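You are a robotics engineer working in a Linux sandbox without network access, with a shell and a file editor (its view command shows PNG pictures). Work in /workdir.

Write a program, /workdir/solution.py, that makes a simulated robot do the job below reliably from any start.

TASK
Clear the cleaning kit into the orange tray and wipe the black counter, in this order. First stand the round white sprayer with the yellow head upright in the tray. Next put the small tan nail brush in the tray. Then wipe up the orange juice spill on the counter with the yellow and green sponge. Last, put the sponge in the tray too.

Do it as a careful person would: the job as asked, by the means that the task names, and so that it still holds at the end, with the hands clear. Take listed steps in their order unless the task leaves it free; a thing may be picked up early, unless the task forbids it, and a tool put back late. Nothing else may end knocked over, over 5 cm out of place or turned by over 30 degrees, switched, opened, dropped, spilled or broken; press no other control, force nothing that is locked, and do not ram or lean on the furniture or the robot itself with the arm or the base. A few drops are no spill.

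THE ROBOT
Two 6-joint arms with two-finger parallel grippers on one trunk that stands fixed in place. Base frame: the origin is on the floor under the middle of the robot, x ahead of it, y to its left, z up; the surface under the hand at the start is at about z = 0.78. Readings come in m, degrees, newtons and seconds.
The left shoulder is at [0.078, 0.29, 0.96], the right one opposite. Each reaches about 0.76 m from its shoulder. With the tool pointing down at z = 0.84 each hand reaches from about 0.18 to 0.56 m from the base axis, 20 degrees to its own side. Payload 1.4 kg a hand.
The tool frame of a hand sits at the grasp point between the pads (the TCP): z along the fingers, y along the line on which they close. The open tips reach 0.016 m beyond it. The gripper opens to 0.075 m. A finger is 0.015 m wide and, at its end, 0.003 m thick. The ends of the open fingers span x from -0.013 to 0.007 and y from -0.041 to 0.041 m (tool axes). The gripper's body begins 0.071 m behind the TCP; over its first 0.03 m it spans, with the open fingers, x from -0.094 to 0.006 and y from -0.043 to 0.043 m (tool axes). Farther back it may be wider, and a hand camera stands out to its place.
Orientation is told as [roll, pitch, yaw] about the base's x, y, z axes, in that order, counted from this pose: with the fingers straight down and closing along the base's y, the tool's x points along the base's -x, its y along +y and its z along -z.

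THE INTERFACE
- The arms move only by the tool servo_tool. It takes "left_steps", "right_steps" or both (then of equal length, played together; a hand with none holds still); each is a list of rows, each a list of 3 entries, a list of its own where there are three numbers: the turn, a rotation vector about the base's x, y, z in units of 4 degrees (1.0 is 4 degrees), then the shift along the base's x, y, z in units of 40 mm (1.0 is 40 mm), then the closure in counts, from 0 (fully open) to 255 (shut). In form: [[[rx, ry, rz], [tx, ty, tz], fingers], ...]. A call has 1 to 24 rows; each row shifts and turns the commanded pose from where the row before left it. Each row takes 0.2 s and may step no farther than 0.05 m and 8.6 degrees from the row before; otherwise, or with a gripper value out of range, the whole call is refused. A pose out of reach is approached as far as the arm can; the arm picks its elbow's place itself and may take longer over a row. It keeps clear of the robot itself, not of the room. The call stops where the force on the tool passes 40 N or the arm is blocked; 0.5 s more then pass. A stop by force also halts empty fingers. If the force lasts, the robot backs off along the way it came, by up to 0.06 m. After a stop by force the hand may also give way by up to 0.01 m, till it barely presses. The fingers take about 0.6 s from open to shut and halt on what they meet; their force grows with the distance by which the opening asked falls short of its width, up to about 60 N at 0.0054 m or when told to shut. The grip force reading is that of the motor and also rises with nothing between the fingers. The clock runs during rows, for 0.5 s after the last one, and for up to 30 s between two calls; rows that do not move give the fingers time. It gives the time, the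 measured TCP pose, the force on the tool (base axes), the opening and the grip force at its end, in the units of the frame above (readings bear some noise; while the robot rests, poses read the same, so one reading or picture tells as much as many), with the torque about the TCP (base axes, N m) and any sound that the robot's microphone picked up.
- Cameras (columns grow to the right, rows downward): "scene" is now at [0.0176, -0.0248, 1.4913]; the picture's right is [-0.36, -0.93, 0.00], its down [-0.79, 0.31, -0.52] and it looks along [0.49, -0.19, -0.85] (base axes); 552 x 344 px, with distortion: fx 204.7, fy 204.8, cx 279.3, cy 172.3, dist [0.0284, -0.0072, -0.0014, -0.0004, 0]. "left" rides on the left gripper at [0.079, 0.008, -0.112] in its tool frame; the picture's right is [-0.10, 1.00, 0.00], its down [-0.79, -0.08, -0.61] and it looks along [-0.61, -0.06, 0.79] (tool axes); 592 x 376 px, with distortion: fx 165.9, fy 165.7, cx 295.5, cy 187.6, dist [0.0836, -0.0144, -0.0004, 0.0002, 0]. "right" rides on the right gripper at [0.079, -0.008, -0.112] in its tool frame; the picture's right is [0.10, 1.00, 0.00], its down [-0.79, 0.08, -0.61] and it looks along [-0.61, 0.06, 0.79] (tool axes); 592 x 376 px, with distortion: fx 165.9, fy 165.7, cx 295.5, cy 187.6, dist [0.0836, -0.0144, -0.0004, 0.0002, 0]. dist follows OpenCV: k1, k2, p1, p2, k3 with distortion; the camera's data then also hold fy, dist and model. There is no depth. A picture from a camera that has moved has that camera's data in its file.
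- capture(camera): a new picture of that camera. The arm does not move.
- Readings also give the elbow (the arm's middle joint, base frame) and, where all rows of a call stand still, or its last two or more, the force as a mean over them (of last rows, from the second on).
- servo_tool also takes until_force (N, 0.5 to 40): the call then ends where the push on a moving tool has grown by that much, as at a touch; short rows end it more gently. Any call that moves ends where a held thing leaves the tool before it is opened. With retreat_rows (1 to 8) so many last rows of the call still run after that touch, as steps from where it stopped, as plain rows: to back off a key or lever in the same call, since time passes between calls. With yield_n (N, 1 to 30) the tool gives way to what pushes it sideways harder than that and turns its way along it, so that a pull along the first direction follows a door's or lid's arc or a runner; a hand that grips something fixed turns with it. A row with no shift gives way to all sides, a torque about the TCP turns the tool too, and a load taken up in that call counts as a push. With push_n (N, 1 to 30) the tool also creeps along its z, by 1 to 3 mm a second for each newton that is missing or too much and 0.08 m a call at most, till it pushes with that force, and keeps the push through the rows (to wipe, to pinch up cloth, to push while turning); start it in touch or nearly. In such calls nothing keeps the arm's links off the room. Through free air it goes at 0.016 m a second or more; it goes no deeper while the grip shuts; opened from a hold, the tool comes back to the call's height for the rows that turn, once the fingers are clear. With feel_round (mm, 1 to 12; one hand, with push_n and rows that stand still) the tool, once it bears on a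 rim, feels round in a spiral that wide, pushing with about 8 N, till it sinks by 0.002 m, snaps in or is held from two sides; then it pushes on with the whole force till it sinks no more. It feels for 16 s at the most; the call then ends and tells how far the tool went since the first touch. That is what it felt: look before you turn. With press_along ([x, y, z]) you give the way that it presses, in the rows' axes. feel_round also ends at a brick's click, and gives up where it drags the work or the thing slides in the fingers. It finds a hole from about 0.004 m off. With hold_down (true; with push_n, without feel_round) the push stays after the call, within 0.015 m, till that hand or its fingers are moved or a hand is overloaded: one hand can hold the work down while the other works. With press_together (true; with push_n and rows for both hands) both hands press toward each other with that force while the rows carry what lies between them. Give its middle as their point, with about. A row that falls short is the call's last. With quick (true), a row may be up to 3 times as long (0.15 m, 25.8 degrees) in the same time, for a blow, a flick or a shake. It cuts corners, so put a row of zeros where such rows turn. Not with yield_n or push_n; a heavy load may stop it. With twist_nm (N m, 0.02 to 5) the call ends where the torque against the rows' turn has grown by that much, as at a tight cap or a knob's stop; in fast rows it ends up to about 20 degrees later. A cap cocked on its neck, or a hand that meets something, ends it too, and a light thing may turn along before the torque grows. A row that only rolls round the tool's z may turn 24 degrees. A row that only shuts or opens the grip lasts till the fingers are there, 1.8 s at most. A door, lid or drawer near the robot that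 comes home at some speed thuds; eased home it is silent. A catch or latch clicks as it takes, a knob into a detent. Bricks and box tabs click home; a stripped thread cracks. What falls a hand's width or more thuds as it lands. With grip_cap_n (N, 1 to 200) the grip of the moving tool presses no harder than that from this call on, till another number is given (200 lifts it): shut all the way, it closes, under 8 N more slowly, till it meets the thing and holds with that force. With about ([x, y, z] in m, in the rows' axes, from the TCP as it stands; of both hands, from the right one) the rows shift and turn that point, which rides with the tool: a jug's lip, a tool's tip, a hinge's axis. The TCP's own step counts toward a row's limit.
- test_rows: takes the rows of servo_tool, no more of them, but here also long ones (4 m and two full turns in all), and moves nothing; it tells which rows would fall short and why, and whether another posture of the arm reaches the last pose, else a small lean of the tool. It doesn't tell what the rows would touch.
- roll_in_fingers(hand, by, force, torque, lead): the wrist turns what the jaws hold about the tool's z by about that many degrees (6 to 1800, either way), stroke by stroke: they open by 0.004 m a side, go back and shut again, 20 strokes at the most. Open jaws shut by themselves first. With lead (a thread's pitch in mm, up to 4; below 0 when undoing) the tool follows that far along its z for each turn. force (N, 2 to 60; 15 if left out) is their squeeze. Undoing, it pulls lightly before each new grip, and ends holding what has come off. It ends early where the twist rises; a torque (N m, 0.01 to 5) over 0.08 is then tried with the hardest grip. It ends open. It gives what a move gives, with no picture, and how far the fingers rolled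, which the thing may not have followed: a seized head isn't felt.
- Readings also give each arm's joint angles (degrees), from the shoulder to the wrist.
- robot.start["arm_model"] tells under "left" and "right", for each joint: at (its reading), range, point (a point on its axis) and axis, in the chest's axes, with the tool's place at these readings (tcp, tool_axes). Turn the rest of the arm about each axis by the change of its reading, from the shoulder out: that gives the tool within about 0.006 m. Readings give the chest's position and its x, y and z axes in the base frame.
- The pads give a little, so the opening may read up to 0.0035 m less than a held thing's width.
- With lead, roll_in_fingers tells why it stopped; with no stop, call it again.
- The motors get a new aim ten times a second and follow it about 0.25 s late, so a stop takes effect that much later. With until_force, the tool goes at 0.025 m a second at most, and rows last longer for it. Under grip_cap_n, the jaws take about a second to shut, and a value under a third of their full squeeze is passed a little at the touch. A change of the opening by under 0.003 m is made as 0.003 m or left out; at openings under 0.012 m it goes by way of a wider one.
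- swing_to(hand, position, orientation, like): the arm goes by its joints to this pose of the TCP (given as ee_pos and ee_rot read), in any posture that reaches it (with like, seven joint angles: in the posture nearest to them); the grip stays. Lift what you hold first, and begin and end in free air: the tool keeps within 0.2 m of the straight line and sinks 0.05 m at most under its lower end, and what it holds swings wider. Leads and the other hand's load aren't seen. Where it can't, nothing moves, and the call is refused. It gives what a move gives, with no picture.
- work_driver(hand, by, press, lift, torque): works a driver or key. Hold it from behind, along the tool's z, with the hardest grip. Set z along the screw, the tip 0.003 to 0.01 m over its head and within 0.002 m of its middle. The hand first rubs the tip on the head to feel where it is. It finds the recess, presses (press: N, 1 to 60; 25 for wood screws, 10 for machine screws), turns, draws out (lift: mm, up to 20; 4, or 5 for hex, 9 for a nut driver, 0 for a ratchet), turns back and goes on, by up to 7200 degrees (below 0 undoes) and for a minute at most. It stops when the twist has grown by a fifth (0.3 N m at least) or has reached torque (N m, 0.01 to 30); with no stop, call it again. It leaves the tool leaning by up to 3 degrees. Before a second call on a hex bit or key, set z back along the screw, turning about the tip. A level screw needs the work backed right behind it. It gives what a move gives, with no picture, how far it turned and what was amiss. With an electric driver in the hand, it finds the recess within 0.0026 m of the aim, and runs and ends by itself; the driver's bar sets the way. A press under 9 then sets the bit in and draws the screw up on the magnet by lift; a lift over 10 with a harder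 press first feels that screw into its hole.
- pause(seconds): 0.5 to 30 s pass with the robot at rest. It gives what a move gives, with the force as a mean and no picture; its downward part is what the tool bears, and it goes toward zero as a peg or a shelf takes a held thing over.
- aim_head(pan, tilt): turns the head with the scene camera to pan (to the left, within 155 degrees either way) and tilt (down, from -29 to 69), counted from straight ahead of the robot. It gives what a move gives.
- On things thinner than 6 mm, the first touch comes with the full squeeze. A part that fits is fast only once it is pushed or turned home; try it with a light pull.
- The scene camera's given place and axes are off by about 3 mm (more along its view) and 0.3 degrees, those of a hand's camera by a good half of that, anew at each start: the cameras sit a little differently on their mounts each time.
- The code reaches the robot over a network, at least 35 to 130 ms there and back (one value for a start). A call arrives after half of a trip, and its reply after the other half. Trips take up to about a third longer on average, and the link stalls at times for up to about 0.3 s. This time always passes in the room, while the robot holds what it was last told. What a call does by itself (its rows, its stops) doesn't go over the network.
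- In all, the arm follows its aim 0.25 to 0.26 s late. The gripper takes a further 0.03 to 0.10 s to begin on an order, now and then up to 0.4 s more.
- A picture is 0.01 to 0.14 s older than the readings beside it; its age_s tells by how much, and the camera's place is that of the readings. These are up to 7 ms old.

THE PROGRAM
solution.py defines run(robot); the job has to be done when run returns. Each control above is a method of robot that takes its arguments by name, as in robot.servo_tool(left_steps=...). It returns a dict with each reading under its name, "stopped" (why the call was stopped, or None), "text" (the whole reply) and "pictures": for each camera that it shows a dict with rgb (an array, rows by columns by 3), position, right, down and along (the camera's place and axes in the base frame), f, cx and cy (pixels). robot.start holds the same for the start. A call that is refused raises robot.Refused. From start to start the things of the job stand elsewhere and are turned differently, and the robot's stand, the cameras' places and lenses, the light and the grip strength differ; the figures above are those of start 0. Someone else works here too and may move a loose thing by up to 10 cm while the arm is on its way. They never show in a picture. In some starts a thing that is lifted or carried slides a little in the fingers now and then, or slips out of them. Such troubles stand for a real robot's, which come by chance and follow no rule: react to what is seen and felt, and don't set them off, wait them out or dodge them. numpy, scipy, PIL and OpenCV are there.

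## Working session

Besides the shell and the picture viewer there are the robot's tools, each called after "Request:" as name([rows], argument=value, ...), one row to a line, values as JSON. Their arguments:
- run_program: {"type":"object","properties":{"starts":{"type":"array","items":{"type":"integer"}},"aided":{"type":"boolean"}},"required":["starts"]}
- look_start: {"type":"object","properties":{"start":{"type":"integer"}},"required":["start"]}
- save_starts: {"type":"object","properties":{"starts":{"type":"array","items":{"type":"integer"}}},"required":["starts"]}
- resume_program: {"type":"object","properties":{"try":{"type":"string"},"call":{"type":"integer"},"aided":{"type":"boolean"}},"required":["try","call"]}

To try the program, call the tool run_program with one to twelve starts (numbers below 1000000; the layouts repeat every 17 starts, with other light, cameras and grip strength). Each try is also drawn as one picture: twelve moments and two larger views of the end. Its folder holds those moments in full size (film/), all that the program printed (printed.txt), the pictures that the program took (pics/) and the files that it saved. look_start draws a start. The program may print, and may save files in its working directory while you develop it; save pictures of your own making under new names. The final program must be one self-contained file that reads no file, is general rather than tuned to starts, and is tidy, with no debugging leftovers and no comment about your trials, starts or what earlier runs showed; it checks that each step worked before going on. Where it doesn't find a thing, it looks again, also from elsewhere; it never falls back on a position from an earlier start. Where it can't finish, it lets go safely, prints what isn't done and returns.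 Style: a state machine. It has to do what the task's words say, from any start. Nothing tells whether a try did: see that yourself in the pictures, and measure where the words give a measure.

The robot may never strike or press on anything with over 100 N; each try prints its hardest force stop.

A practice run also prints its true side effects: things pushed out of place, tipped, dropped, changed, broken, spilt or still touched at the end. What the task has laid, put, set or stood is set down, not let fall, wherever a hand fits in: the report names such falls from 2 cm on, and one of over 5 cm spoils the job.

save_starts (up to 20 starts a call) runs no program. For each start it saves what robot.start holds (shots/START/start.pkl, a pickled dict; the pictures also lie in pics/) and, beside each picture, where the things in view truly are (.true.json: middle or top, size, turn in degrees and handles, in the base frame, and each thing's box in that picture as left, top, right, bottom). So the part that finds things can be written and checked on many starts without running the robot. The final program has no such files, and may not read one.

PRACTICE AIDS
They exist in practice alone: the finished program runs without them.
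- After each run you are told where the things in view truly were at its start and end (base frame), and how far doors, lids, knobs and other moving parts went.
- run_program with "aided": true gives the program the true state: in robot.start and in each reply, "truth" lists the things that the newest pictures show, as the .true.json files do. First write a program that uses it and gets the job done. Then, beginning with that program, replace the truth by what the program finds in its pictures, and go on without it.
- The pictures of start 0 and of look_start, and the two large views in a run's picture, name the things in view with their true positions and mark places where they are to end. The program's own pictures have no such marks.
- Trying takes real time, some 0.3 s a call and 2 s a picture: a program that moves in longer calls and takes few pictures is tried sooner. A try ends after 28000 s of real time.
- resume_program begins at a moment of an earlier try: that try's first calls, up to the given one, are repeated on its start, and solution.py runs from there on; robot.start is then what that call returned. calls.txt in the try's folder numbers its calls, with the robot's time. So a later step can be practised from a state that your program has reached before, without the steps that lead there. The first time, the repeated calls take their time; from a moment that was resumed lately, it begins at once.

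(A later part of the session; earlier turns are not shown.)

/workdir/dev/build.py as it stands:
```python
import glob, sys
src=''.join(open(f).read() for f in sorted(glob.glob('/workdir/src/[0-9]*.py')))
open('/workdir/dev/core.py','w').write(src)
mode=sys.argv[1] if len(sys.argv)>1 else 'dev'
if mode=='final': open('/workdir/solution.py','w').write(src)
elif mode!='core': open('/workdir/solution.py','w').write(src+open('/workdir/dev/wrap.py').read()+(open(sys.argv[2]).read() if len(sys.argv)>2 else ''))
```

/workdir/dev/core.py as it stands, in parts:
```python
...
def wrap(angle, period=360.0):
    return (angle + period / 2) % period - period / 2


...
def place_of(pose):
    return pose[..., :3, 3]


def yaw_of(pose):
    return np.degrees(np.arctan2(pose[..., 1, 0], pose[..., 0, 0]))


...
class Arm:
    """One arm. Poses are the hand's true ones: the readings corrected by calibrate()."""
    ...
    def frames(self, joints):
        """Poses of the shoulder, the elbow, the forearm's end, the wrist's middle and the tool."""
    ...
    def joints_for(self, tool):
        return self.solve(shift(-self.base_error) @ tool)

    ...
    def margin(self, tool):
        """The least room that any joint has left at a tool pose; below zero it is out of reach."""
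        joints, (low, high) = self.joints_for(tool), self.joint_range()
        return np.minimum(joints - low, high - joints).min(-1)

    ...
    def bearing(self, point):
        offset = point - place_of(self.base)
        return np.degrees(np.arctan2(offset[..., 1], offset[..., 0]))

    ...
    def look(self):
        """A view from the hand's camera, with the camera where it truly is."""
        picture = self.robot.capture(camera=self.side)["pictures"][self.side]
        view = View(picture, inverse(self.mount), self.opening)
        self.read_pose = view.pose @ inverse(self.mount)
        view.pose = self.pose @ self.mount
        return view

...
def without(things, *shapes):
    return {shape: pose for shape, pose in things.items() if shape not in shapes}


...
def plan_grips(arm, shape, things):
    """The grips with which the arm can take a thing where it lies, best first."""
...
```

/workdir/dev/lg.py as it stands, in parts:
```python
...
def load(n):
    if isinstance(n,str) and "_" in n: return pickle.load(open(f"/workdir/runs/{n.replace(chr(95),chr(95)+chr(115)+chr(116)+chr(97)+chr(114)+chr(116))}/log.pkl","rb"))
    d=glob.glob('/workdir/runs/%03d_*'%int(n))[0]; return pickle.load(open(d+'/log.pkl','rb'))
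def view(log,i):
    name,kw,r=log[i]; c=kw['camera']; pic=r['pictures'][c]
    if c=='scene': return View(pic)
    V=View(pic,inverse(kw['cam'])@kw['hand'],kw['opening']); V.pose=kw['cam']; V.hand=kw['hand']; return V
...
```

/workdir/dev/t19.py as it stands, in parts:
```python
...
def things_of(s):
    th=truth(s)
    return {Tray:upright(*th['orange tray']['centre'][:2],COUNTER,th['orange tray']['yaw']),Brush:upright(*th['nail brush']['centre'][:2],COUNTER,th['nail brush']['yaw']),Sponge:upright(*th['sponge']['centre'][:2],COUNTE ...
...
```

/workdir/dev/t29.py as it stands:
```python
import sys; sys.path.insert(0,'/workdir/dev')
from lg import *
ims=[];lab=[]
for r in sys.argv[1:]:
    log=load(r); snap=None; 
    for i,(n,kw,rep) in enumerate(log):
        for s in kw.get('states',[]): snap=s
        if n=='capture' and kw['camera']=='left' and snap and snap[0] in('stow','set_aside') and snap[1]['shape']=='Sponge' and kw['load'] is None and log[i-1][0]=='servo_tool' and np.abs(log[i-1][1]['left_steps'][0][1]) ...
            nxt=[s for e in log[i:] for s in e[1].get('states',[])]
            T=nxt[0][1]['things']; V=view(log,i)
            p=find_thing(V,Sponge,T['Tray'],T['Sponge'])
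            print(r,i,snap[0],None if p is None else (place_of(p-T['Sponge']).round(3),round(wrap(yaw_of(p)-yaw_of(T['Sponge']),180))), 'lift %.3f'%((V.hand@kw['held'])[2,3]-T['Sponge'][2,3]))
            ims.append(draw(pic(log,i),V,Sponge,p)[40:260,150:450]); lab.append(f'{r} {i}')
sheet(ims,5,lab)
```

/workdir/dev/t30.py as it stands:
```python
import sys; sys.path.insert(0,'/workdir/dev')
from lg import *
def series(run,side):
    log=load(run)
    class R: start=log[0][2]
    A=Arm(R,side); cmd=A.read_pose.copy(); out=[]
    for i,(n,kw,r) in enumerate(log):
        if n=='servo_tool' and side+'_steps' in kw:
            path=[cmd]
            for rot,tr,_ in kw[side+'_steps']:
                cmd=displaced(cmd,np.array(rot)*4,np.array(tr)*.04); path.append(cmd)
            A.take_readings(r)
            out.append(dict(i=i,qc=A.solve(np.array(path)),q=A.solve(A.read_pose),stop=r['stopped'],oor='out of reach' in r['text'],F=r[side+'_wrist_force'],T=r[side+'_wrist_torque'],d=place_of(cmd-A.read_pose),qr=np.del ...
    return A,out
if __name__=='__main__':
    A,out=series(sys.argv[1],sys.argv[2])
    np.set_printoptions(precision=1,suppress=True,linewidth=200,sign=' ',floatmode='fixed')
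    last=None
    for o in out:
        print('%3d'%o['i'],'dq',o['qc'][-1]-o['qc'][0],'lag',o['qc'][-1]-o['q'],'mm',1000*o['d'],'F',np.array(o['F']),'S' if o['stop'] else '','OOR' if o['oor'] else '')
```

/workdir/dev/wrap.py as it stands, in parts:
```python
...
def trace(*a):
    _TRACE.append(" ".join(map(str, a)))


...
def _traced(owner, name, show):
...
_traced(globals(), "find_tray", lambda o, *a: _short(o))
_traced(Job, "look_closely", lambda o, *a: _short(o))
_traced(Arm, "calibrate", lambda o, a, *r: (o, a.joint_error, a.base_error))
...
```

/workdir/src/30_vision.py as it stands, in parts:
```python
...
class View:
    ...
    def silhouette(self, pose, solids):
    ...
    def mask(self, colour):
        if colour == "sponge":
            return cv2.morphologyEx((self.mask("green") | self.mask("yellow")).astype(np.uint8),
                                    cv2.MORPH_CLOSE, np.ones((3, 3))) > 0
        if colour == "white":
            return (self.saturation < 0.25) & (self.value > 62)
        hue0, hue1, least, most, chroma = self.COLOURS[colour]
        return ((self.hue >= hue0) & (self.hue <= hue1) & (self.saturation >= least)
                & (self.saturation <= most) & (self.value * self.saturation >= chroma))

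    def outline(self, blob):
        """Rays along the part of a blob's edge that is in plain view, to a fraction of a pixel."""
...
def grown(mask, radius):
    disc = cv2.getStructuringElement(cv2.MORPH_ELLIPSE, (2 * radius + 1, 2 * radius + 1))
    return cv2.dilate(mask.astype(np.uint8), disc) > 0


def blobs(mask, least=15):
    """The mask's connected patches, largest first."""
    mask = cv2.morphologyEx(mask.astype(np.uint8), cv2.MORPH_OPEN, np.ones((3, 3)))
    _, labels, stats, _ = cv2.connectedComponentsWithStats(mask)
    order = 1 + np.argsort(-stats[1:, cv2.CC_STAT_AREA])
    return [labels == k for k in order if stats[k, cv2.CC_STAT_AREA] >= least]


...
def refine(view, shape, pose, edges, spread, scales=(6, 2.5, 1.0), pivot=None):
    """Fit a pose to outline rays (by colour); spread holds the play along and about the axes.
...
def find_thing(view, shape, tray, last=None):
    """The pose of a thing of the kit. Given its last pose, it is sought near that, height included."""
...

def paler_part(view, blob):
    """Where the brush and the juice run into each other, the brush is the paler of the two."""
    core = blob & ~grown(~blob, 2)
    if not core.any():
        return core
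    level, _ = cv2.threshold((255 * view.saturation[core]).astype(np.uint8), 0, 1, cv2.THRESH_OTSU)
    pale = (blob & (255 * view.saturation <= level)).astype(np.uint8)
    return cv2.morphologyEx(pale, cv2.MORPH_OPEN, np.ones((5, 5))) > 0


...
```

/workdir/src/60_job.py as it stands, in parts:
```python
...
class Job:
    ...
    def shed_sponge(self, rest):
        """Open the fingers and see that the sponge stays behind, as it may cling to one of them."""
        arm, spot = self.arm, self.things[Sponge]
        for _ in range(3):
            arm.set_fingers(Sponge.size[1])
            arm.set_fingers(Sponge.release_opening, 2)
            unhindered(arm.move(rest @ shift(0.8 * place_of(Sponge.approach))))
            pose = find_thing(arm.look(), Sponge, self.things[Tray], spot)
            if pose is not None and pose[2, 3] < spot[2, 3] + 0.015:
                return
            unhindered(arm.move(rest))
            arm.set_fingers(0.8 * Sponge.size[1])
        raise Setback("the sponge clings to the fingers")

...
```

View /workdir/viz/a.png

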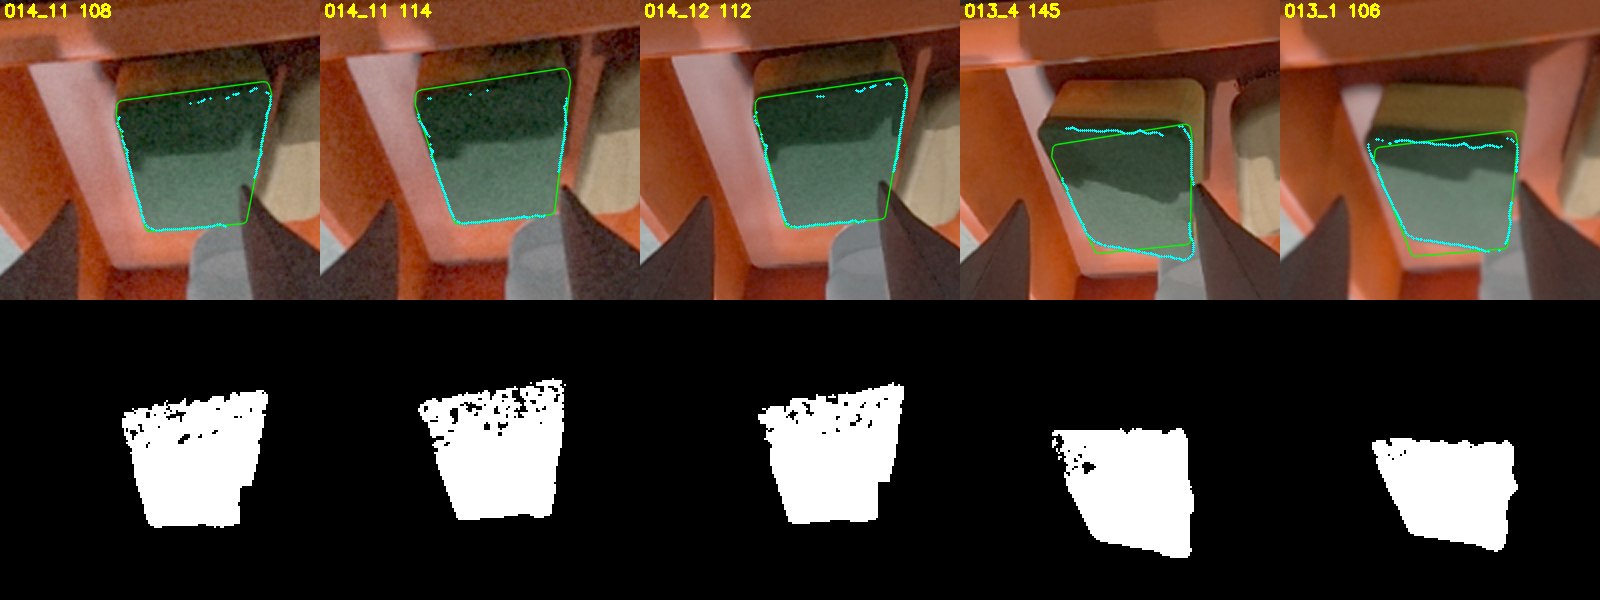

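```bash
cd /workdir; python3 - <<'E'
s=open('src/30_vision.py').read()
s=s.replace('''def paler_part(view, blob):''','''def sponge_lies_flat(view, spot):
    """Whether the sponge is seen to lie level near that spot, rather than tilted or lifted."""
    for shape in (SpongeTop, Sponge):
        (colour, solids), = shape.parts.items()
        for blob in blobs(view.mask(colour) & grown(view.silhouette(spot, solids), 30), 500)[:1]:
            rays = view.outline(blob)
            if len(rays) > 40:
                pose, share = refine(view, shape, spot, {colour: rays}, (0.02, 0.02, 0.008, 0, 0, 20), (20, 6, 1.0))
                if share > 0.72 and pose[2, 3] < spot[2, 3] + 0.014:
                    return True
    return False


def paler_part(view, blob):''')
s=s.replace('''            return cv2.morphologyEx((self.mask("green") | self.mask("yellow")).astype(np.uint8),
                                    cv2.MORPH_CLOSE, np.ones((3, 3))) > 0
''','''            return closed(self.mask("green") | self.mask("yellow"))
''')
s=s.replace('''        return ((self.hue >= hue0) & (self.hue <= hue1) & (self.saturation >= least)
                & (self.saturation <= most) & (self.value * self.saturation >= chroma))
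''','''        mask = ((self.hue >= hue0) & (self.hue <= hue1) & (self.saturation >= least)
                & (self.saturation <= most) & (self.value * self.saturation >= chroma))
        return closed(mask) if colour == "green" else mask
''')
s=s.replace('''def blobs(mask, least=15):''','''def closed(mask):
    return cv2.morphologyEx(mask.astype(np.uint8), cv2.MORPH_CLOSE, np.ones((3, 3))) > 0


def blobs(mask, least=15):''')
open('src/30_vision.py','w').write(s)
s=open('src/60_job.py').read()
s=s.replace('''            pose = find_thing(arm.look(), Sponge, self.things[Tray], spot)
            if pose is not None and pose[2, 3] < spot[2, 3] + 0.015:
                return
''','''            if sponge_lies_flat(arm.look(), spot):
                return
''')
open('src/60_job.py','w').write(s)
s=open('dev/t29.py').read()
s=s.replace("print(r,i,snap[0],","print(r,i,snap[0],sponge_lies_flat(V,T['Sponge']),")
open('dev/t29.py','w').write(s)
s=open('dev/wrap.py').read()
s=s.replace('''_traced(Job, "look_closely"''','''_traced(globals(), "sponge_lies_flat", lambda o, *a: o)
_traced(Job, "look_closely"''')
open('dev/wrap.py','w').write(s)
E
python3 dev/build.py dev; python3 dev/t29.py 014_11 014_3 014_10 014_12 014_14 014_15 014_16 013_0 013_1 013_2 013_3 013_4 013_5 | awk '{print $1,$2,$4}' | tr '\n' ';'
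```

```text
014_11 108 True;014_11 114 True;014_11 120 True;014_3 103 True;014_10 90 True;014_10 131 True;014_12 112 True;014_14 106 True;014_15 105 False;014_16 116 True;013_0 99 True;013_0 141 True;013_1 106 False;013_1 113 True;013_2 103 True;013_2 145 True;013_2 169 True;013_2 193 True;013_2 221 True;013_2 250 True;013_2 280 True;013_2 309 True;013_2 340 True;013_3 111 True;013_3 140 True;013_3 169 True;013_3 200 True;013_3 228 True;013_3 258 True;013_3 281 True;013_3 310 True;013_4 97 True;013_4 145 False;013_4 152 True;013_4 159 True;013_5 159 True;013_5 166 True;
```

Request:
run_program(starts=[2,6,13,19])

```text
start 2: the program ran to its end; ended at 207 s after 156 calls; force stops 0; side effects: none; picture: runs/018_start2/film.png
truly, at the start (base frame, m): water sprayer middle [0.46, -0.27, 0.851], turned -90.0 degrees; tray top [0.47, -0.03, 0.784], turned -90.0 degrees; nail brush middle [0.385, 0.258, 0.797], turned 98.0 degrees; sponge middle [0.623, 0.195, 0.796]; yellow spray head middle [0.46, -0.254, 0.88], turned -90.0 degrees; red trigger middle [0.46, -0.231, 0.924], turned to -0.0 degrees (shut 0.0, open 20.0); orange tray middle [0.47, -0.03, 0.809], turned -90.0 degrees
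truly, at the end (base frame, m): water sprayer middle [0.503, -0.096, 0.855], turned -146.0 degrees; tray top [0.47, -0.03, 0.784], turned -90.0 degrees; nail brush middle [0.424, -0.044, 0.801], turned 90.0 degrees; sponge middle [0.498, 0.013, 0.8]
truly, parts that move: red trigger turns from 0 (shut) to 20 (open) degrees: -0 at the start, -0 to -0 on the way, -0 at the end; bathroom cleaner trigger turns from 0 (shut) to 20 (open) degrees: -0 at the start, -0 to -0 on the way, -0 at the end; top counter drawer slides from 0 (shut) to 420 (open) mm: 0 at the start, 0 to 0 on the way, 0 at the end; middle counter drawer slides from 0 (shut) to 420 (open) mm: 0 at the start, 0 to 0 on the way, 0 at the end; left cupboard door turns from 0 (shut) to 100 (open) degrees: 0 at the start, 0 to 0 on the way, 0 at the end
Done: the counter is wiped and the kit is in the tray.

start 6: the program ran to its end; ended at 190 s after 143 calls; force stops 0; side effects: none; picture: runs/018_start6/film.png
truly, at the start (base frame, m): water sprayer middle [0.41, -0.22, 0.851], turned -90.0 degrees; tray top [0.384, 0.058, 0.784], turned -83.0 degrees; nail brush middle [0.321, 0.291, 0.797], turned 177.0 degrees; sponge middle [0.574, 0.251, 0.796]; yellow spray head middle [0.41, -0.204, 0.88], turned -90.0 degrees; red trigger middle [0.41, -0.181, 0.924], turned to -0.0 degrees (shut 0.0, open 20.0); orange tray middle [0.384, 0.058, 0.809], turned -83.0 degrees; empty soap carton middle [0.606, 0.434, 0.797], turned -104.0 degrees; top counter drawer middle [0.504, 0.415, 0.63], slid to 0.0 (shut 0.0, open 0.42); red-striped cloth middle [0.665, 0.065, 0.781], its own corners [[0.554, 0.154, 0.782], [0.565, -0.039, 0.782], [0.775, -0.02, 0.781], [0.762, 0.17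, 0.782]], 97% lying open; laundry capsule middle [0.591, 0.583, 0.794], turned 4.0 degrees
truly, at the end (base frame, m): water sprayer middle [0.426, -0.003, 0.855], turned -140.0 degrees; tray top [0.384, 0.058, 0.784], turned -83.0 degrees; nail brush middle [0.426, 0.112, 0.801], turned 97.0 degrees; sponge middle [0.361, 0.08, 0.8]; empty soap carton middle [0.606, 0.434, 0.797], turned -104.0 degrees; laundry capsule middle [0.591, 0.583, 0.794], turned 4.0 degrees; laundry capsule middle [0.589, 0.626, 0.794], turned -2.0 degrees
truly, parts that move: red trigger turns from 0 (shut) to 20 (open) degrees: -0 at the start, -0 to -0 on the way, -0 at the end; top counter drawer slides from 0 (shut) to 420 (open) mm: 0 at the start, 0 to 0 on the way, 0 at the end; bathroom cleaner trigger turns from 0 (shut) to 20 (open) degrees: -0 at the start, -0 to -0 on the way, -0 at the end; middle counter drawer slides from 0 (shut) to 420 (open) mm: 0 at the start, 0 to 0 on the way, 0 at the end; left cupboard door turns from 0 (shut) to 100 (open) degrees: 0 at the start, 0 to 0 on the way, 0 at the end
Setback in grasp: the nail brush has been moved
Done: the counter is wiped and the kit is in the tray.

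start 13: the program ran to its end; ended at 180 s after 137 calls; force stops 0; side effects: none; picture: runs/018_start13/film.png
truly, at the start (base frame, m): water sprayer middle [0.46, -0.22, 0.851], turned -90.0 degrees; tray top [0.47, 0.02, 0.784], turned -90.0 degrees; nail brush middle [0.379, 0.229, 0.797], turned 27.0 degrees; sponge middle [0.619, 0.278, 0.796]; yellow spray head middle [0.46, -0.204, 0.88], turned -90.0 degrees; red trigger middle [0.46, -0.181, 0.924], turned to -0.0 degrees (shut 0.0, open 20.0); orange tray middle [0.47, 0.02, 0.809], turned -90.0 degrees; empty soap carton middle [0.656, 0.434, 0.797], turned -104.0 degrees; top counter drawer middle [0.554, 0.415, 0.63], slid to 0.0 (shut 0.0, open 0.42)
truly, at the end (base frame, m): water sprayer middle [0.502, -0.046, 0.855], turned -147.0 degrees; tray top [0.47, 0.02, 0.784], turned -90.0 degrees; nail brush middle [0.429, 0.077, 0.801], turned 90.0 degrees; sponge middle [0.507, 0.058, 0.8]
truly, parts that move: red trigger turns from 0 (shut) to 20 (open) degrees: -0 at the start, -0 to -0 on the way, -0 at the end; top counter drawer slides from 0 (shut) to 420 (open) mm: 0 at the start, 0 to 0 on the way, 0 at the end; bathroom cleaner trigger turns from 0 (shut) to 20 (open) degrees: -0 at the start, -0 to -0 on the way, -0 at the end; middle counter drawer slides from 0 (shut) to 420 (open) mm: 0 at the start, 0 to 0 on the way, 0 at the end; left cupboard door turns from 0 (shut) to 100 (open) degrees: 0 at the start, 0 to 0 on the way, 0 at the end
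Done: the counter is wiped and the kit is in the tray.

start 19: the program ran to its end; ended at 209 s after 177 calls; force stops 0; side effects: sponge tipped; sponge was laid on the spill, not wiped over it; picture: runs/018_start19/film.png
truly, at the start (base frame, m): water sprayer middle [0.46, -0.27, 0.851], turned -90.0 degrees; tray top [0.47, -0.03, 0.784], turned -90.0 degrees; nail brush middle [0.385, 0.258, 0.797], turned 98.0 degrees; sponge middle [0.623, 0.195, 0.796]; yellow spray head middle [0.46, -0.254, 0.88], turned -90.0 degrees; red trigger middle [0.46, -0.231, 0.924], turned to -0.0 degrees (shut 0.0, open 20.0); orange tray middle [0.47, -0.03, 0.809], turned -90.0 degrees
truly, at the end (base frame, m): water sprayer middle [0.504, -0.095, 0.855], turned -148.0 degrees; tray top [0.47, -0.03, 0.784], turned -90.0 degrees; nail brush middle [0.422, -0.055, 0.801], turned 91.0 degrees; sponge middle [0.596, 0.217, 0.813]
truly, parts that move: red trigger turns from 0 (shut) to 20 (open) degrees: -0 at the start, -0 to -0 on the way, -0 at the end; bathroom cleaner trigger turns from 0 (shut) to 20 (open) degrees: -0 at the start, -0 to -0 on the way, -0 at the end; top counter drawer slides from 0 (shut) to 420 (open) mm: 0 at the start, 0 to 0 on the way, 0 at the end; middle counter drawer slides from 0 (shut) to 420 (open) mm: 0 at the start, 0 to 0 on the way, 0 at the end; left cupboard door turns from 0 (shut) to 100 (open) degrees: 0 at the start, 0 to 0 on the way, 0 at the end
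Setback in grasp: the fingers have missed the sponge
Setback in survey: cannot see what it takes to wipe up the juice
Setback in survey: cannot see what it takes to wipe up the juice
Setback in survey: cannot see what it takes to wipe up the juice
Setback in survey: cannot see what it takes to wipe up the juice
Setback in survey: cannot see what it takes to wipe up the juice
Setback in survey: cannot see what it takes to wipe up the juice
Not done: wipe up the juice; put the sponge in the tray
```

```bash
cd /workdir; for s in 19 2; do echo == $s; awk '/STATE reach Sponge/{f=1} f' runs/018_start$s/trace.txt | sed -E 's/^(STATE [a-z_]+ [A-Za-z]+) .*(.Sponge.: .[^)]*\)).*/\1 \2/' | cut -c1-150 | head -30; done; grep calibrate\ \( runs/018_start19/trace.txt
```

```text
== 19
STATE reach Sponge 'Sponge': '(0.622 0.194 0.780 y69 t0)
  #82 t110.5 servo l x1  [0.2515, 0.4417, 1.0363] [2.3, -8.0, 38.5] [1.6, 1.1, 0.4] 0.075 0.0  
    plan_grips lean 30 roll -13 yaw -172
  #83 t115.0 servo l x19  [0.5995, 0.1606, 0.8783] [-12.7, -30.7, 73.9] [6.4, -2.5, 2.4] 0.075 0.2  
  #84 capture left
    look_closely (0.624 0.190 0.783 y68 t0)
STATE grasp Sponge 'Sponge': '(0.624 0.190 0.780 y68 t0)
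  #85 t116.4 servo l x3  [0.6061, 0.1761, 0.8428] [-11.0, -30.8, 72.4] [-1.5, 0.8, 0.5] 0.075 0.1   err -1.9 5.2 3.5
  #86 t117.2 servo l x1  [0.6047, 0.173, 0.8348] [-8.7, -30.6, 71.3] [5.1, -0.9, 0.5] 0.075 0.1   err 5.4 7.5 9.0
  #87 t118.3 servo l x2  [0.6156, 0.1671, 0.8578] [-14.5, -30.6, 73.9] [12.1, -4.7, -1.3] 0.075 0.0   err -3.9 -10.6 -9.7
  #88 capture left
    look_closely (0.629 0.188 0.787 y67 t0)
  #89 t119.5 servo l x2  [0.609, 0.1736, 0.8316] [-8.4, -30.7, 70.6] [11.5, -3.4, -0.1] 0.075 0.2   err 6.5 10.3 9.0
  #90 t120.6 servo l x2  [0.626, 0.1689, 0.8628] [-15.4, -30.6, 74.3] [2.2, -0.7, 0.8] 0.075 0.1   err -9.4 -14.8 -13.8
  #91 t121.6 servo l x2  [0.6081, 0.1742, 0.8288] [-8.0, -30.6, 70.2] [-9.2, 3.0, 0.1] 0.075 0.0   err 7.5 12.0 11.3
  #92 t122.7 servo l x2  [0.6243, 0.1726, 0.8489] [-13.5, -30.4, 73.3] [7.0, -2.8, -0.7] 0.075 0.1   err -5.3 -8.3 -8.9
  #93 t123.8 servo l x2  [0.6135, 0.1758, 0.8255] [-9.3, -30.8, 71.1] [3.9, -1.2, 0.0] 0.075 0.0   err 6.3 8.7 8.7
  #94 t125.0 servo l x2  [0.6194, 0.1744, 0.8457] [-11.6, -30.4, 72.3] [7.2, -3.1, -1.1] 0.075 0.1   err -4.0 -2.4 -7.0
  #95 t126.2 servo l x2  [0.6232, 0.1778, 0.8236] [-11.1, -30.7, 72.3] [-12.1, 4.1, -0.1] 0.075 0.1   err 2.9 1.2 6.6
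  #96 t127.2 servo l x1  [0.623, 0.1769, 0.8369] [-11.6, -30.6, 72.2] [5.4, -1.5, -0.1] 0.075 0.2   err -2.7 -2.4 -5.1
  #97 t128.2 servo l x1  [0.6277, 0.176, 0.8373] [-13.5, -30.5, 73.5] [-6.9, 3.1, 0.3] 0.075 0.0   err -3.5 -7.1 -4.4
  #98 t129.2 servo l x2  [0.6273, 0.1786, 0.8285] [-11.8, -30.4, 72.5] [-2.9, 0.5, 2.3] 0.075 0.1   err -1.2 -3.4 -3.6
  #99 t130.0 servo l x1  [0.6182, 0.1829, 0.8047] [-8.0, -30.6, 70.7] [7.1, -3.6, -2.3] 0.075 0.1   err 9.2 12.6 15.3
  #100 t131.1 servo l x2  [0.6292, 0.1805, 0.8381] [-13.1, -30.4, 73.0] [-8.1, 2.2, 0.8] 0.075 0.0   err -8.2 -6.9 -10.5
  #101 t132.1 servo l x2  [0.6213, 0.1847, 0.7977] [-8.3, -30.6, 70.6] [5.9, -2.1, -1.6] 0.075 0.1   err 10.2 12.3 15.1
  #102 t133.1 servo l x2  [0.6361, 0.181, 0.8274] [-13.7, -30.4, 73.4] [0.9, -0.5, -1.9] 0.075 0.0   err -5.1 -10.1 -6.6
  #103 t134.2 servo l x2  [0.6285, 0.1817, 0.8214] [-11.3, -30.5, 72.0] [4.4, -2.1, -1.2] 0.075 0.0   err -0.7 -1.5 -3.8
  #104 capture left
  #105 t137.1 servo l x6  [0.6288, 0.1817, 0.8256] [-11.8, -30.6, 72.3] [0.5, 0.4, -1.6] 0.0418 0.1  
SETBACK the fingers have missed the sponge
== 2
STATE reach Sponge 'Sponge': '(0.613 0.195 0.780 y69 t0)
  #81 t108.8 servo l x1  [0.2523, 0.449, 1.0364] [1.9, -8.7, 38.4] [1.1, 1.3, 0.5] 0.075 0.0  
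    plan_grips lean 20 roll -14 yaw -175
  #82 t113.0 servo l x18  [0.5936, 0.1781, 0.8716] [-10.8, -19.9, 70.6] [-3.3, 1.1, 0.3] 0.075 0.0  
  #83 capture left
    look_closely (0.614 0.188 0.785 y67 t0)
STATE grasp Sponge 'Sponge': '(0.614 0.188 0.780 y67 t0)
  #84 t114.4 servo l x3  [0.6084, 0.1852, 0.8472] [-11.4, -20.5, 70.2] [0.2, -1.3, 1.3] 0.075 0.1   err -4.5 -1.8 1.4
  #85 t115.2 servo l x1  [0.6051, 0.1822, 0.8442] [-10.4, -20.3, 69.7] [-5.6, 1.5, -0.4] 0.075 0.1   err 0.4 0.9 2.5
  #86 t116.0 servo l x1  [0.6026, 0.1812, 0.8412] [-10.4, -20.3, 69.4] [5.6, -1.4, -1.7] 0.075 0.0   err 3.0 3.5 4.1
  #87 capture left
    look_closely (0.615 0.186 0.784 y67 t0)
  #88 t116.9 servo l x1  [0.6096, 0.1818, 0.8419] [-10.3, -20.3, 69.5] [1.5, -0.9, 0.4] 0.075 0.1   err -1.5 -1.7 -2.1
  #89 t117.9 servo l x1  [0.6055, 0.181, 0.8312] [-10.3, -20.4, 69.8] [5.7, -2.0, -2.0] 0.075 0.0   err 4.0 4.5 6.0
  #90 t118.7 servo l x1  [0.6138, 0.1811, 0.8457] [-11.8, -20.5, 69.9] [9.1, -2.9, 2.2] 0.075 0.1   err -3.4 -6.7 -4.6
  #91 t119.8 servo l x2  [0.6106, 0.1833, 0.8304] [-11.0, -20.5, 69.8] [0.4, 0.2, 1.6] 0.075 0.0   err 0.6 0.9 1.0
  #92 t120.6 servo l x1  [0.6129, 0.1856, 0.8264] [-10.0, -20.3, 69.6] [2.8, -1.4, 0.9] 0.075 0.0   err -0.8 0.8 -1.6
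  #93 t121.4 servo l x1  [0.6159, 0.1869, 0.8172] [-10.9, -20.3, 69.7] [-12.9, 3.9, -0.3] 0.075 0.0   err 0.1 0.9 -0.0
  #94 t122.2 servo l x1  [0.6208, 0.1884, 0.8113] [-11.4, -20.1, 70.0] [-0.4, -0.1, 0.8] 0.075 0.0   err -0.9 -1.4 -0.6
  #95 capture left
  #96 t124.5 servo l x6  [0.623, 0.1884, 0.8131] [-11.3, -20.2, 70.0] [2.8, -2.4, 1.7] 0.0396 4.3  
  #97 t125.9 servo l x4  [0.6162, 0.1896, 0.8188] [-8.9, -19.9, 69.1] [10.4, -3.4, -1.7] 0.0395 3.1   err 7.4 11.7 16.0
  #98 capture left
STATE set_aside Sponge 'Sponge': '(0.615 0.186 0.780 y67 t0)
    plan_counter_spot (0.595 0.246 0.780 y22 t0)
  #99 t129.0 servo l x11  [0.6055, 0.2475, 0.8547] [-15.7, -17.3, 21.0] [-14.8, -0.3, -1.6] 0.0395 3.2  
  #100 t130.3 servo l x3  [0.591, 0.2465, 0.8277] [-12.6, -14.0, 19.9] [-4.2, 1.6, -1.3] 0.0395 3.1   err 10.3 3.0 3.7
  #101 capture left
  #102 t131.4 servo l x2  [0.6064, 0.2502, 0.8326] [-13.6, -17.6, 20.5] [7.8, -0.3, -0.1] 0.0395 2.9   err -10.5 -2.9 -8.0
  #103 capture left
    calibrate (np.True_, array([ 0.3056,  0.1995, -0.0023, -1.59  ,  1.0628, -1.878 ]), array([-0.0093, -0.0039, -0.0002]))
    calibrate (np.True_, array([-0.4059,  0.143 , -0.1005, -4.7331, -1.4535,  0.9361]), array([-0.0207,  0.0064, -0.0034]))
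```

```bash
cd /workdir; python3 - <<'E'
import sys; sys.path.insert(0,'dev')
from t30 import *
np.set_printoptions(precision=1,suppress=True,linewidth=200,sign=' ',floatmode='fixed')
for run in('018_19',):
    A,out=series(run,'left'); log=load(run)
    for a,o in zip(out,out[1:]):
        if 82<o['i']<106: print('%3d'%o['i'],'qr',o['qr'][:4],'q',o['q'][1:4],'dqc',(o['qc'][-1]-o['qc'][0])[1:4],'dq',(o['qr']-a['qr'])[1:4],'mm',1000*o['d'],'rows',1000*place_of(A.frames(o['qc'][-1])[-1]-A.frames(o['qc'][0])[-1]),'OOR' if o['oor'] else '')
    print(log[86][2]['text'])
    print([l for i in range(83,104) for l in log[i][2]['text'].split('\n') if 'allow' in l or 'reach' in l])
E
```

```text
 83 qr [ 19.3  62.4  34.4  70.2] q [ 62.7  33.9  70.5] dqc [ 67.4 -59.2 -12.1] dq [ 66.0 -60.0 -11.2] mm [ -1.8   1.8 -13.1] rows [ 348.1 -278.8 -171.9] 
 85 qr [ 17.5  64.2  39.0  64.1] q [ 64.2  38.9  64.1] dqc [ 2.8  1.6 -4.5] dq [ 1.8  4.6 -6.1] mm [-0.5 -0.7 -9.9] rows [  7.9  13.0 -32.3] 
 86 qr [ 17.8  68.8  31.3  69.3] q [ 68.9  31.0  69.4] dqc [ 2.1 -5.6  3.2] dq [ 4.6 -7.7  5.2] mm [ 3.9 -6.3  4.5] rows [ 3.0 -8.7  6.4] 
 87 qr [ 18.0  63.9  36.7  63.7] q [ 64.2  36.1  64.0] dqc [-4.0  3.9 -3.4] dq [-4.9  5.4 -5.6] mm [-0.7 -1.9  2.2] rows [ 6.3 -1.5 20.7] 
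 89 qr [ 17.6  71.9  26.0  71.3] q [ 72.1  25.4  71.7] dqc [  7.5 -10.3   6.5] dq [  8.0 -10.7   7.6] mm [ 3.8  0.3  5.1] rows [ -2.1   8.7 -23.3] 
 90 qr [ 17.5  68.4  26.9  67.9] q [ 68.6  26.5  68.1] dqc [-2.7  1.1 -2.1] dq [-3.5  0.9 -3.4] mm [-3.5  2.3 -4.2] rows [ 9.7 -2.7 22.0] 
 91 qr [ 17.5  71.7  26.8  70.8] q [ 71.9  26.4  71.1] dqc [ 3.6 -1.7  2.7] dq [ 3.3 -0.1  2.9] mm [ 1.8 -0.7  1.4] rows [-12.7   2.2 -28.4] 
 92 qr [ 17.1  70.6  25.3  68.7] q [ 70.5  25.5  68.7] dqc [-1.4 -1.3 -2.1] dq [-1.1 -1.5 -2.1] mm [ 1.8  1.1  3.0] rows [ 16.2   0.2  21.7] 
 93 qr [ 17.2  71.6  28.1  68.6] q [ 71.8  27.7  68.8] dqc [ 2.6  0.5  1.4] dq [ 1.0  2.8 -0.1] mm [ 0.5  2.2 -1.5] rows [-12.1   4.3 -27.9] 
 94 qr [ 17.1  71.9  23.1  71.3] q [ 71.9  23.1  71.3] dqc [ 0.5 -6.8  2.6] dq [ 0.3 -5.0  2.7] mm [ 5.4  0.5  5.8] rows [10.8 -3.1 27.6] 
 95 qr [ 16.7  73.6  24.7  68.2] q [ 74.0  23.9  68.7] dqc [ 1.5  3.8 -3.7] dq [ 1.7  1.6 -3.1] mm [ 2.0  2.6 -2.4] rows [  0.4   5.4 -30.3] 
 96 qr [ 16.7  73.1  22.9  70.0] q [ 73.2  22.5  70.3] dqc [-2.3  0.4  0.9] dq [-0.5 -1.8  1.8] mm [ 1.6  0.3  3.3] rows [-0.6 -3.2 19.0] 
 97 qr [ 16.7  71.5  26.2  66.9] q [ 71.4  26.4  66.7] dqc [-0.6  2.5 -2.1] dq [-1.6  3.3 -3.1] mm [-1.1  1.8 -2.6] rows [ 2.0  0.6 -5.5] 
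 98 qr [ 16.4  77.1  16.7  72.1] q [ 76.6  17.6  71.6] dqc [ 7.0 -9.5  5.3] dq [ 5.6 -9.5  5.2] mm [ -6.0   4.3 -16.8] rows [ -5.6   5.2 -23.0] 
 99 qr [ 16.3  77.7  20.3  71.0] q [ 78.2  19.3  71.6] dqc [-4.7  8.5 -4.6] dq [ 0.6  3.6 -1.1] mm [  4.3   2.4  12.9] rows [ 1.5  2.3  5.9] 
100 qr [ 16.1  72.1  24.8  67.5] q [ 72.4  24.2  67.9] dqc [-3.1  2.3 -2.1] dq [-5.6  4.5 -3.5] mm [-0.0  0.5 -1.5] rows [ 6.6 -4.2 19.1] 
101 qr [ 16.1  78.1  21.3  69.1] q [ 78.4  20.4  69.6] dqc [ 5.9 -5.5  2.3] dq [ 6.0 -3.5  1.6] mm [ 4.8  1.2  9.0] rows [ -3.1   4.9 -29.9] 
102 qr [ 15.9  76.7  18.0  69.0] q [ 77.3  16.8  69.7] dqc [-0.7 -5.3  1.6] dq [-1.4 -3.3 -0.1] mm [  2.3   0.1  12.0] rows [12.2 -4.8 32.7] 
103 qr [ 16.1  76.9  18.6  70.4] q [ 77.6  17.1  71.2] dqc [-2.1  6.7 -1.9] dq [ 0.2  0.6  1.4] mm [-0.1 -0.3  4.8] rows [ -9.9   0.3 -13.2] 
105 qr [ 16.1  75.7  20.1  69.7] q [ 75.5  20.5  69.4] dqc [ 0.0  0.0  0.0] dq [-1.2  1.5 -0.7] mm [-0.4 -0.3  0.6] rows [ 0.0  0.0  0.0] 
time_s: 117.2
left_ee_pos: [0.6047, 0.173, 0.8348]
left_ee_rot: [-8.7, -30.6, 71.3]
left_wrist_force: [5.1, -0.9, 0.5]
left_wrist_torque: [0.1, 0.08, -0.02]
left_opening: 0.075
left_grip_force: 0.1
left_joint angles: [17.8, 68.8, 0.0, 31.3, 69.3, 120.0, 83.8]
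left_elbow: [0.3128, 0.2189, 1.055]
right_ee_pos: [0.2544, -0.4489, 1.0321]
right_ee_rot: [1.3, -10.5, -42.6]
right_wrist_force: [0.6, -0.3, 0.1]
right_wrist_torque: [-0.01, -0.01, -0.03]
right_opening: 0.0499
right_grip_force: 0.0
right_joint angles: [-38.5, -4.9, 0.0, 96.5, 77.9, 89.5, 4.0]
right_elbow: [0.0582, -0.2981, 1.2231]
left joints allow a turn about the tool's z of: [10.0, -30.0]
chest position: [-0.0001, -0.0, 0.9599]
chest axes: [[1.0, 0.0, 0.0], [0.0, 1.0, 0.0], [0.0, 0.0, 1.0]]
head pan, tilt: [0.0, 54.9]
["left joints allow a turn about the tool's z of: [10.0, -30.0]", "left joints allow a turn about the tool's z of: [10.0, -30.0]", "left joints allow a turn about the tool's z of: [10.0, -30.0]", "left joints allow a turn about the tool's z of: [10.0, -30.0]", "left joints allow a turn about the tool's z of: [0.0, -30.0]", "left joints allow a turn about the tool's z of: [0.0, -30.0]", "left joints allow a turn about the tool's z of: [0.0, -30.0]", "left joints allow a turn about the tool's z of: [0.0, -30.0]", "left joints allow a turn about the tool's z of: [0.0, -30.0]", "left joints allow a turn about the tool's z of: [0.0, -30.0]", "left joints allow a turn about the tool's z of: [0.0, -30.0]", "left joints allow a turn about the tool's z of: [0.0, -30.0]", "left joints allow a turn about the tool's z of: [0.0, -30.0]", "left joints allow a turn about the tool's z of: [0.0, -30.0]", "left joints allow a turn about the tool's z of: [0.0, -30.0]", "left joints allow a turn about the tool's z of: [0.0, -30.0]", "left joints allow a turn about the tool's z of: [0.0, -30.0]", "left joints allow a turn about the tool's z of: [0.0, -30.0]", "left joints allow a turn about the tool's z of: [0.0, -30.0]"]
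```

```bash
cd /workdir; cat > dev/t36.py <<'E'
import sys; sys.path.insert(0,'/workdir/dev')
from lg import *
from t19 import things_of
for s in range(17):
    class R: start=pickle.load(open(f'/workdir/shots/{s}/start.pkl','rb'))
    L=Arm(R,'left'); T=things_of(s); out=[]
    p=place_of(T[Sponge]); 
    for e4 in(-5,0,5):
        L.joint_error=np.array([0,0,0,e4,0,0.]); L.base_error=np.array([.0035*e4,0,0])
        for sh in(Sponge,):
            g=plan_grips(L,sh,without(T,Sprayer,Brush))
            if not g: out.append('none'); continue
            q=L.joints_for(T[sh]@g[0])-L.joint_error
            out.append('lean %3.0f roll %3.0f q3 %3.0f m%3.0f'%(*np.abs(np.degrees(np.arcsin(g[0][:2,2]))),q[2],L.margin(T[sh]@g[0])))
    L.joint_error*=0; L.base_error*=0
    g=plan_grips(L,Brush,T)[0]; q=L.joints_for(T[Brush]@g)
    Rr=Arm(R,'right'); g=plan_grips(Rr,Sprayer,T)[0]
    print('%2d r %.3f off %3.0f'%(s,np.linalg.norm((p-place_of(L.base))[:2]),wrap(yaw_of(T[Sponge])-L.bearing(p),180)),' | '.join(out),'| brush q3 %3.0f'%q[2],'spr %3.0f'%Rr.joints_for(T[Sprayer]@g)[2])
E
python3 dev/t36.py
```

```text
 0 r 0.612 off -24 lean  40 roll   0 q3  44 m 18 | lean  35 roll   0 q3  42 m 16 | lean  30 roll   0 q3  40 m 14 | brush q3 105 spr  77
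 1 r 0.561 off -10 lean  25 roll   0 q3  41 m 15 | lean  20 roll   0 q3  37 m 11 | lean  20 roll   0 q3  52 m 26 | brush q3 128 spr  73
 2 r 0.573 off  78 lean  20 roll  14 q3  36 m 10 | lean  20 roll  11 q3  41 m 15 | lean  20 roll   8 q3  44 m 18 | brush q3 120 spr  77
 3 r 0.509 off  72 lean  25 roll   0 q3  46 m 19 | lean  20 roll   0 q3  54 m 27 | lean  20 roll   0 q3  64 m 32 | brush q3 145 spr 103
 4 r 0.619 off -13 lean  40 roll   0 q3  45 m 19 | lean  35 roll   0 q3  43 m 17 | lean  30 roll   0 q3  40 m 14 | brush q3 134 spr  73
 5 r 0.568 off -34 lean  30 roll   0 q3  42 m 16 | lean  25 roll   0 q3  42 m 16 | lean  20 roll   0 q3  41 m 15 | brush q3 128 spr  90
 6 r 0.516 off -69 lean  25 roll   0 q3  42 m 16 | lean  20 roll   0 q3  51 m 25 | lean  20 roll   0 q3  61 m 32 | brush q3 144 spr  90
 7 r 0.490 off  -8 lean  20 roll   0 q3  71 m 45 | lean  20 roll   0 q3  79 m 53 | lean  20 roll   0 q3  85 m 56 | brush q3 153 spr 102
 8 r 0.549 off  41 lean  25 roll   0 q3  38 m 12 | lean  20 roll   0 q3  39 m 13 | lean  20 roll   0 q3  52 m 26 | brush q3 144 spr 102
 9 r 0.507 off   1 lean  20 roll   0 q3  63 m 37 | lean  20 roll   0 q3  72 m 46 | lean  20 roll   0 q3  79 m 53 | brush q3 145 spr 103
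10 r 0.656 off  22 lean  50 roll   0 q3  39 m 13 | lean  45 roll   0 q3  39 m 13 | lean  40 roll   0 q3  37 m 11 | brush q3 124 spr  77
11 r 0.519 off  17 lean  20 roll   0 q3  55 m 29 | lean  20 roll   0 q3  65 m 39 | lean  20 roll   0 q3  73 m 47 | brush q3 141 spr  88
12 r 0.538 off  12 lean  20 roll   0 q3  42 m 16 | lean  20 roll   0 q3  55 m 29 | lean  20 roll   0 q3  64 m 38 | brush q3 129 spr  88
13 r 0.559 off   6 lean  25 roll   0 q3  43 m 17 | lean  20 roll   0 q3  39 m 13 | lean  20 roll   0 q3  53 m 27 | brush q3 126 spr  73
14 r 0.503 off  49 lean  20 roll   0 q3  57 m 31 | lean  20 roll   0 q3  66 m 40 | lean  20 roll   0 q3  74 m 44 | brush q3 149 spr 102
15 r 0.539 off  21 lean  20 roll   0 q3  39 m 13 | lean  20 roll   0 q3  53 m 27 | lean  20 roll   0 q3  63 m 37 | brush q3 135 spr  88
16 r 0.583 off  15 lean  30 roll   0 q3  39 m 13 | lean  30 roll   0 q3  53 m 27 | lean  25 roll   0 q3  50 m 24 | brush q3 127 spr  77
```

```bash
cd /workdir; cat > dev/t37.py <<'E'
import sys,re; sys.path.insert(0,'/workdir/dev')
from lg import *
rows=[]
for r in sys.argv[1:]:
    log=load(r); st=None
    for l in open('/workdir/runs/'+r.replace('_','_start')+'/trace.txt'):
        if l.startswith('STATE'): st=' '.join(l.split()[1:3])
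        m=re.match(r'  #(\d+) .* servo (.) x(\d+).* err (\S+) (\S+) (\S+)',l)
        if m:
            side='left' if m[2]=='l' else 'right'
            rows.append((st,log[int(m[1])][2][side+'_joint angles'][3],int(m[3]),*map(float,m.groups()[3:])))
for st in sorted({r[0] for r in rows}):
    for lo,hi in((0,35),(35,45),(45,55),(55,70),(70,180)):
        e=np.array([r[3:] for r in rows if r[0]==st and lo<=r[1]<hi])
        if len(e): print('%-18s q3 %3d n %3d rms'%(st,lo,len(e)),np.sqrt((e**2).mean(0)).round(1),'max',np.abs(e).max(0))
E
python3 dev/t37.py 018_2 018_6 018_13 018_19; awk '/STATE reach Sponge/{f=1} f' runs/018_start6/trace.txt | sed -E 's/^(STATE [a-z_]+ [A-Za-z]+) .*(.Sponge.: .[^)]*\)).*/\1 \2/' | cut -c1-150 | sed -n 3,26p
```

```text
grasp Brush        q3  55 n  12 rms [2.3 1.6 2.2] max [4.8 3.3 3.6]
grasp Brush        q3  70 n  35 rms [1.4 1.1 1.2] max [4. 3. 3.]
grasp Sponge       q3   0 n  20 rms [5.8 8.3 9.2] max [10.2 14.8 16. ]
grasp Sponge       q3  35 n  10 rms [3.  4.3 4.4] max [ 4.7 10.6  9.7]
grasp Sponge       q3  45 n  26 rms [2.3 1.5 2.4] max [6.4 2.8 7. ]
grasp Sponge       q3  55 n  17 rms [2.7 1.6 2.5] max [4.6 4.1 4.8]
grasp Sprayer      q3  55 n   9 rms [0.8 0.9 2.5] max [1.7 1.5 4.6]
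grasp Sprayer      q3  70 n  29 rms [1.2 1.1 1.8] max [3.5 2.8 5.8]
recover Brush      q3  70 n   1 rms [1.1 0.5 0.8] max [1.1 0.5 0.8]
recover Sponge     q3   0 n   1 rms [5.3 3.2 6.5] max [5.3 3.2 6.5]
set_aside Sponge   q3  45 n   5 rms [6.7 2.7 4.4] max [10.5  3.4  8. ]
set_aside Sponge   q3  55 n   2 rms [0.5 1.8 1. ] max [0.7 2.5 1.4]
stow Brush         q3  45 n   5 rms [1.5 1.8 1. ] max [2.7 2.7 1.4]
stow Brush         q3  55 n   6 rms [2.8 1.5 4.4] max [5.8 2.3 7.2]
stow Brush         q3  70 n   8 rms [1.5 1.3 2.2] max [3.  2.1 3.7]
stow Sponge        q3  45 n   1 rms [1.7 2.2 0.9] max [1.7 2.2 0.9]
stow Sponge        q3  55 n   9 rms [1.2 1.6 3.7] max [2.2 3.7 7.6]
stow Sponge        q3  70 n   5 rms [2.1 2.1 2.1] max [3.9 3.2 3.6]
stow Sprayer       q3  55 n   9 rms [2.2 1.7 3.6] max [4.5 2.9 8.3]
stow Sprayer       q3  70 n   8 rms [3.7 1.3 2.7] max [7.  2.1 3.8]
    plan_grips lean -30 roll 0 yaw -0
  #90 t122.9 servo l x18  [0.5721, 0.28, 0.8641] [-3.1, -29.5, -76.5] [8.2, 0.4, 1.0] 0.0749 0.1  
  #91 capture left
    look_closely (0.572 0.266 0.781 y105 t0)
STATE grasp Sponge 'Sponge': '(0.572 0.266 0.780 y105 t0)
  #92 t123.9 servo l x2  [0.5715, 0.277, 0.8449] [-2.3, -30.2, -75.0] [12.4, 1.3, -0.1] 0.0749 0.1   err -1.1 1.2 -1.7
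  #93 t124.9 servo l x1  [0.5686, 0.2784, 0.8436] [-2.7, -29.1, -74.5] [-9.0, -0.7, -1.5] 0.0749 0.0   err 1.3 -1.2 -1.5
  #94 t125.6 servo l x1  [0.5729, 0.2754, 0.8438] [-1.6, -30.1, -75.6] [-2.4, -0.2, -0.6] 0.0749 0.1   err -2.3 2.2 0.1
  #95 capture left
    look_closely (0.571 0.265 0.779 y105 t0)
  #96 t126.5 servo l x1  [0.5686, 0.2738, 0.8362] [-3.0, -29.9, -74.4] [7.0, 1.1, 2.1] 0.0749 0.1   err 1.4 -1.3 -1.7
  #97 t127.2 servo l x1  [0.5718, 0.2715, 0.8366] [-2.2, -29.8, -75.5] [-8.4, -1.5, 0.1] 0.0749 0.1   err -1.5 1.2 -0.6
  #98 t128.0 servo l x1  [0.5706, 0.2738, 0.8336] [-2.4, -29.5, -74.6] [7.3, 0.3, 0.5] 0.0749 0.1   err 2.2 0.7 0.7
  #99 t129.0 servo l x1  [0.5696, 0.2674, 0.8295] [-2.8, -29.7, -74.8] [-9.3, -1.0, 1.1] 0.0749 0.0   err -1.0 -1.9 -0.5
  #100 t129.8 servo l x1  [0.5717, 0.2693, 0.8286] [-2.4, -29.8, -75.2] [-12.0, -1.5, -0.7] 0.0749 0.1   err 0.6 0.6 -0.5
  #101 t130.6 servo l x1  [0.5721, 0.2627, 0.8214] [-2.4, -29.9, -74.9] [6.3, 1.1, 1.4] 0.0749 0.0   err -1.6 -0.7 1.1
  #102 t131.3 servo l x1  [0.5714, 0.2656, 0.8204] [-2.8, -29.5, -75.0] [-8.6, -1.7, -0.5] 0.0749 0.0   err 1.6 -0.6 0.6
  #103 t132.1 servo l x1  [0.5742, 0.26, 0.8171] [-2.3, -29.7, -75.2] [1.1, 0.5, 0.9] 0.0749 0.1   err -2.2 0.7 -1.4
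  #104 t132.8 servo l x1  [0.5717, 0.2619, 0.8105] [-2.8, -29.8, -74.7] [-3.0, -0.3, -0.1] 0.0749 0.0   err 3.3 -1.3 3.1
  #105 t133.6 servo l x1  [0.5708, 0.2603, 0.8106] [-3.1, -29.4, -74.5] [-8.3, -0.6, -0.7] 0.0749 0.2   err 2.1 -2.6 3.7
  #106 t134.4 servo l x1  [0.5766, 0.2573, 0.8137] [-1.9, -29.9, -75.2] [-7.2, -0.5, 1.0] 0.0749 0.1   err -3.4 2.3 -4.8
  #107 t135.1 servo l x1  [0.5757, 0.2575, 0.8114] [-1.8, -29.6, -75.4] [-0.7, -0.1, 1.7] 0.0749 0.0   err -1.9 1.5 -3.0
  #108 t135.9 servo l x1  [0.5714, 0.2585, 0.8042] [-3.3, -29.6, -74.3] [-12.7, -1.5, -0.3] 0.0749 0.0   err 3.6 -2.4 2.4
  #109 capture left
```

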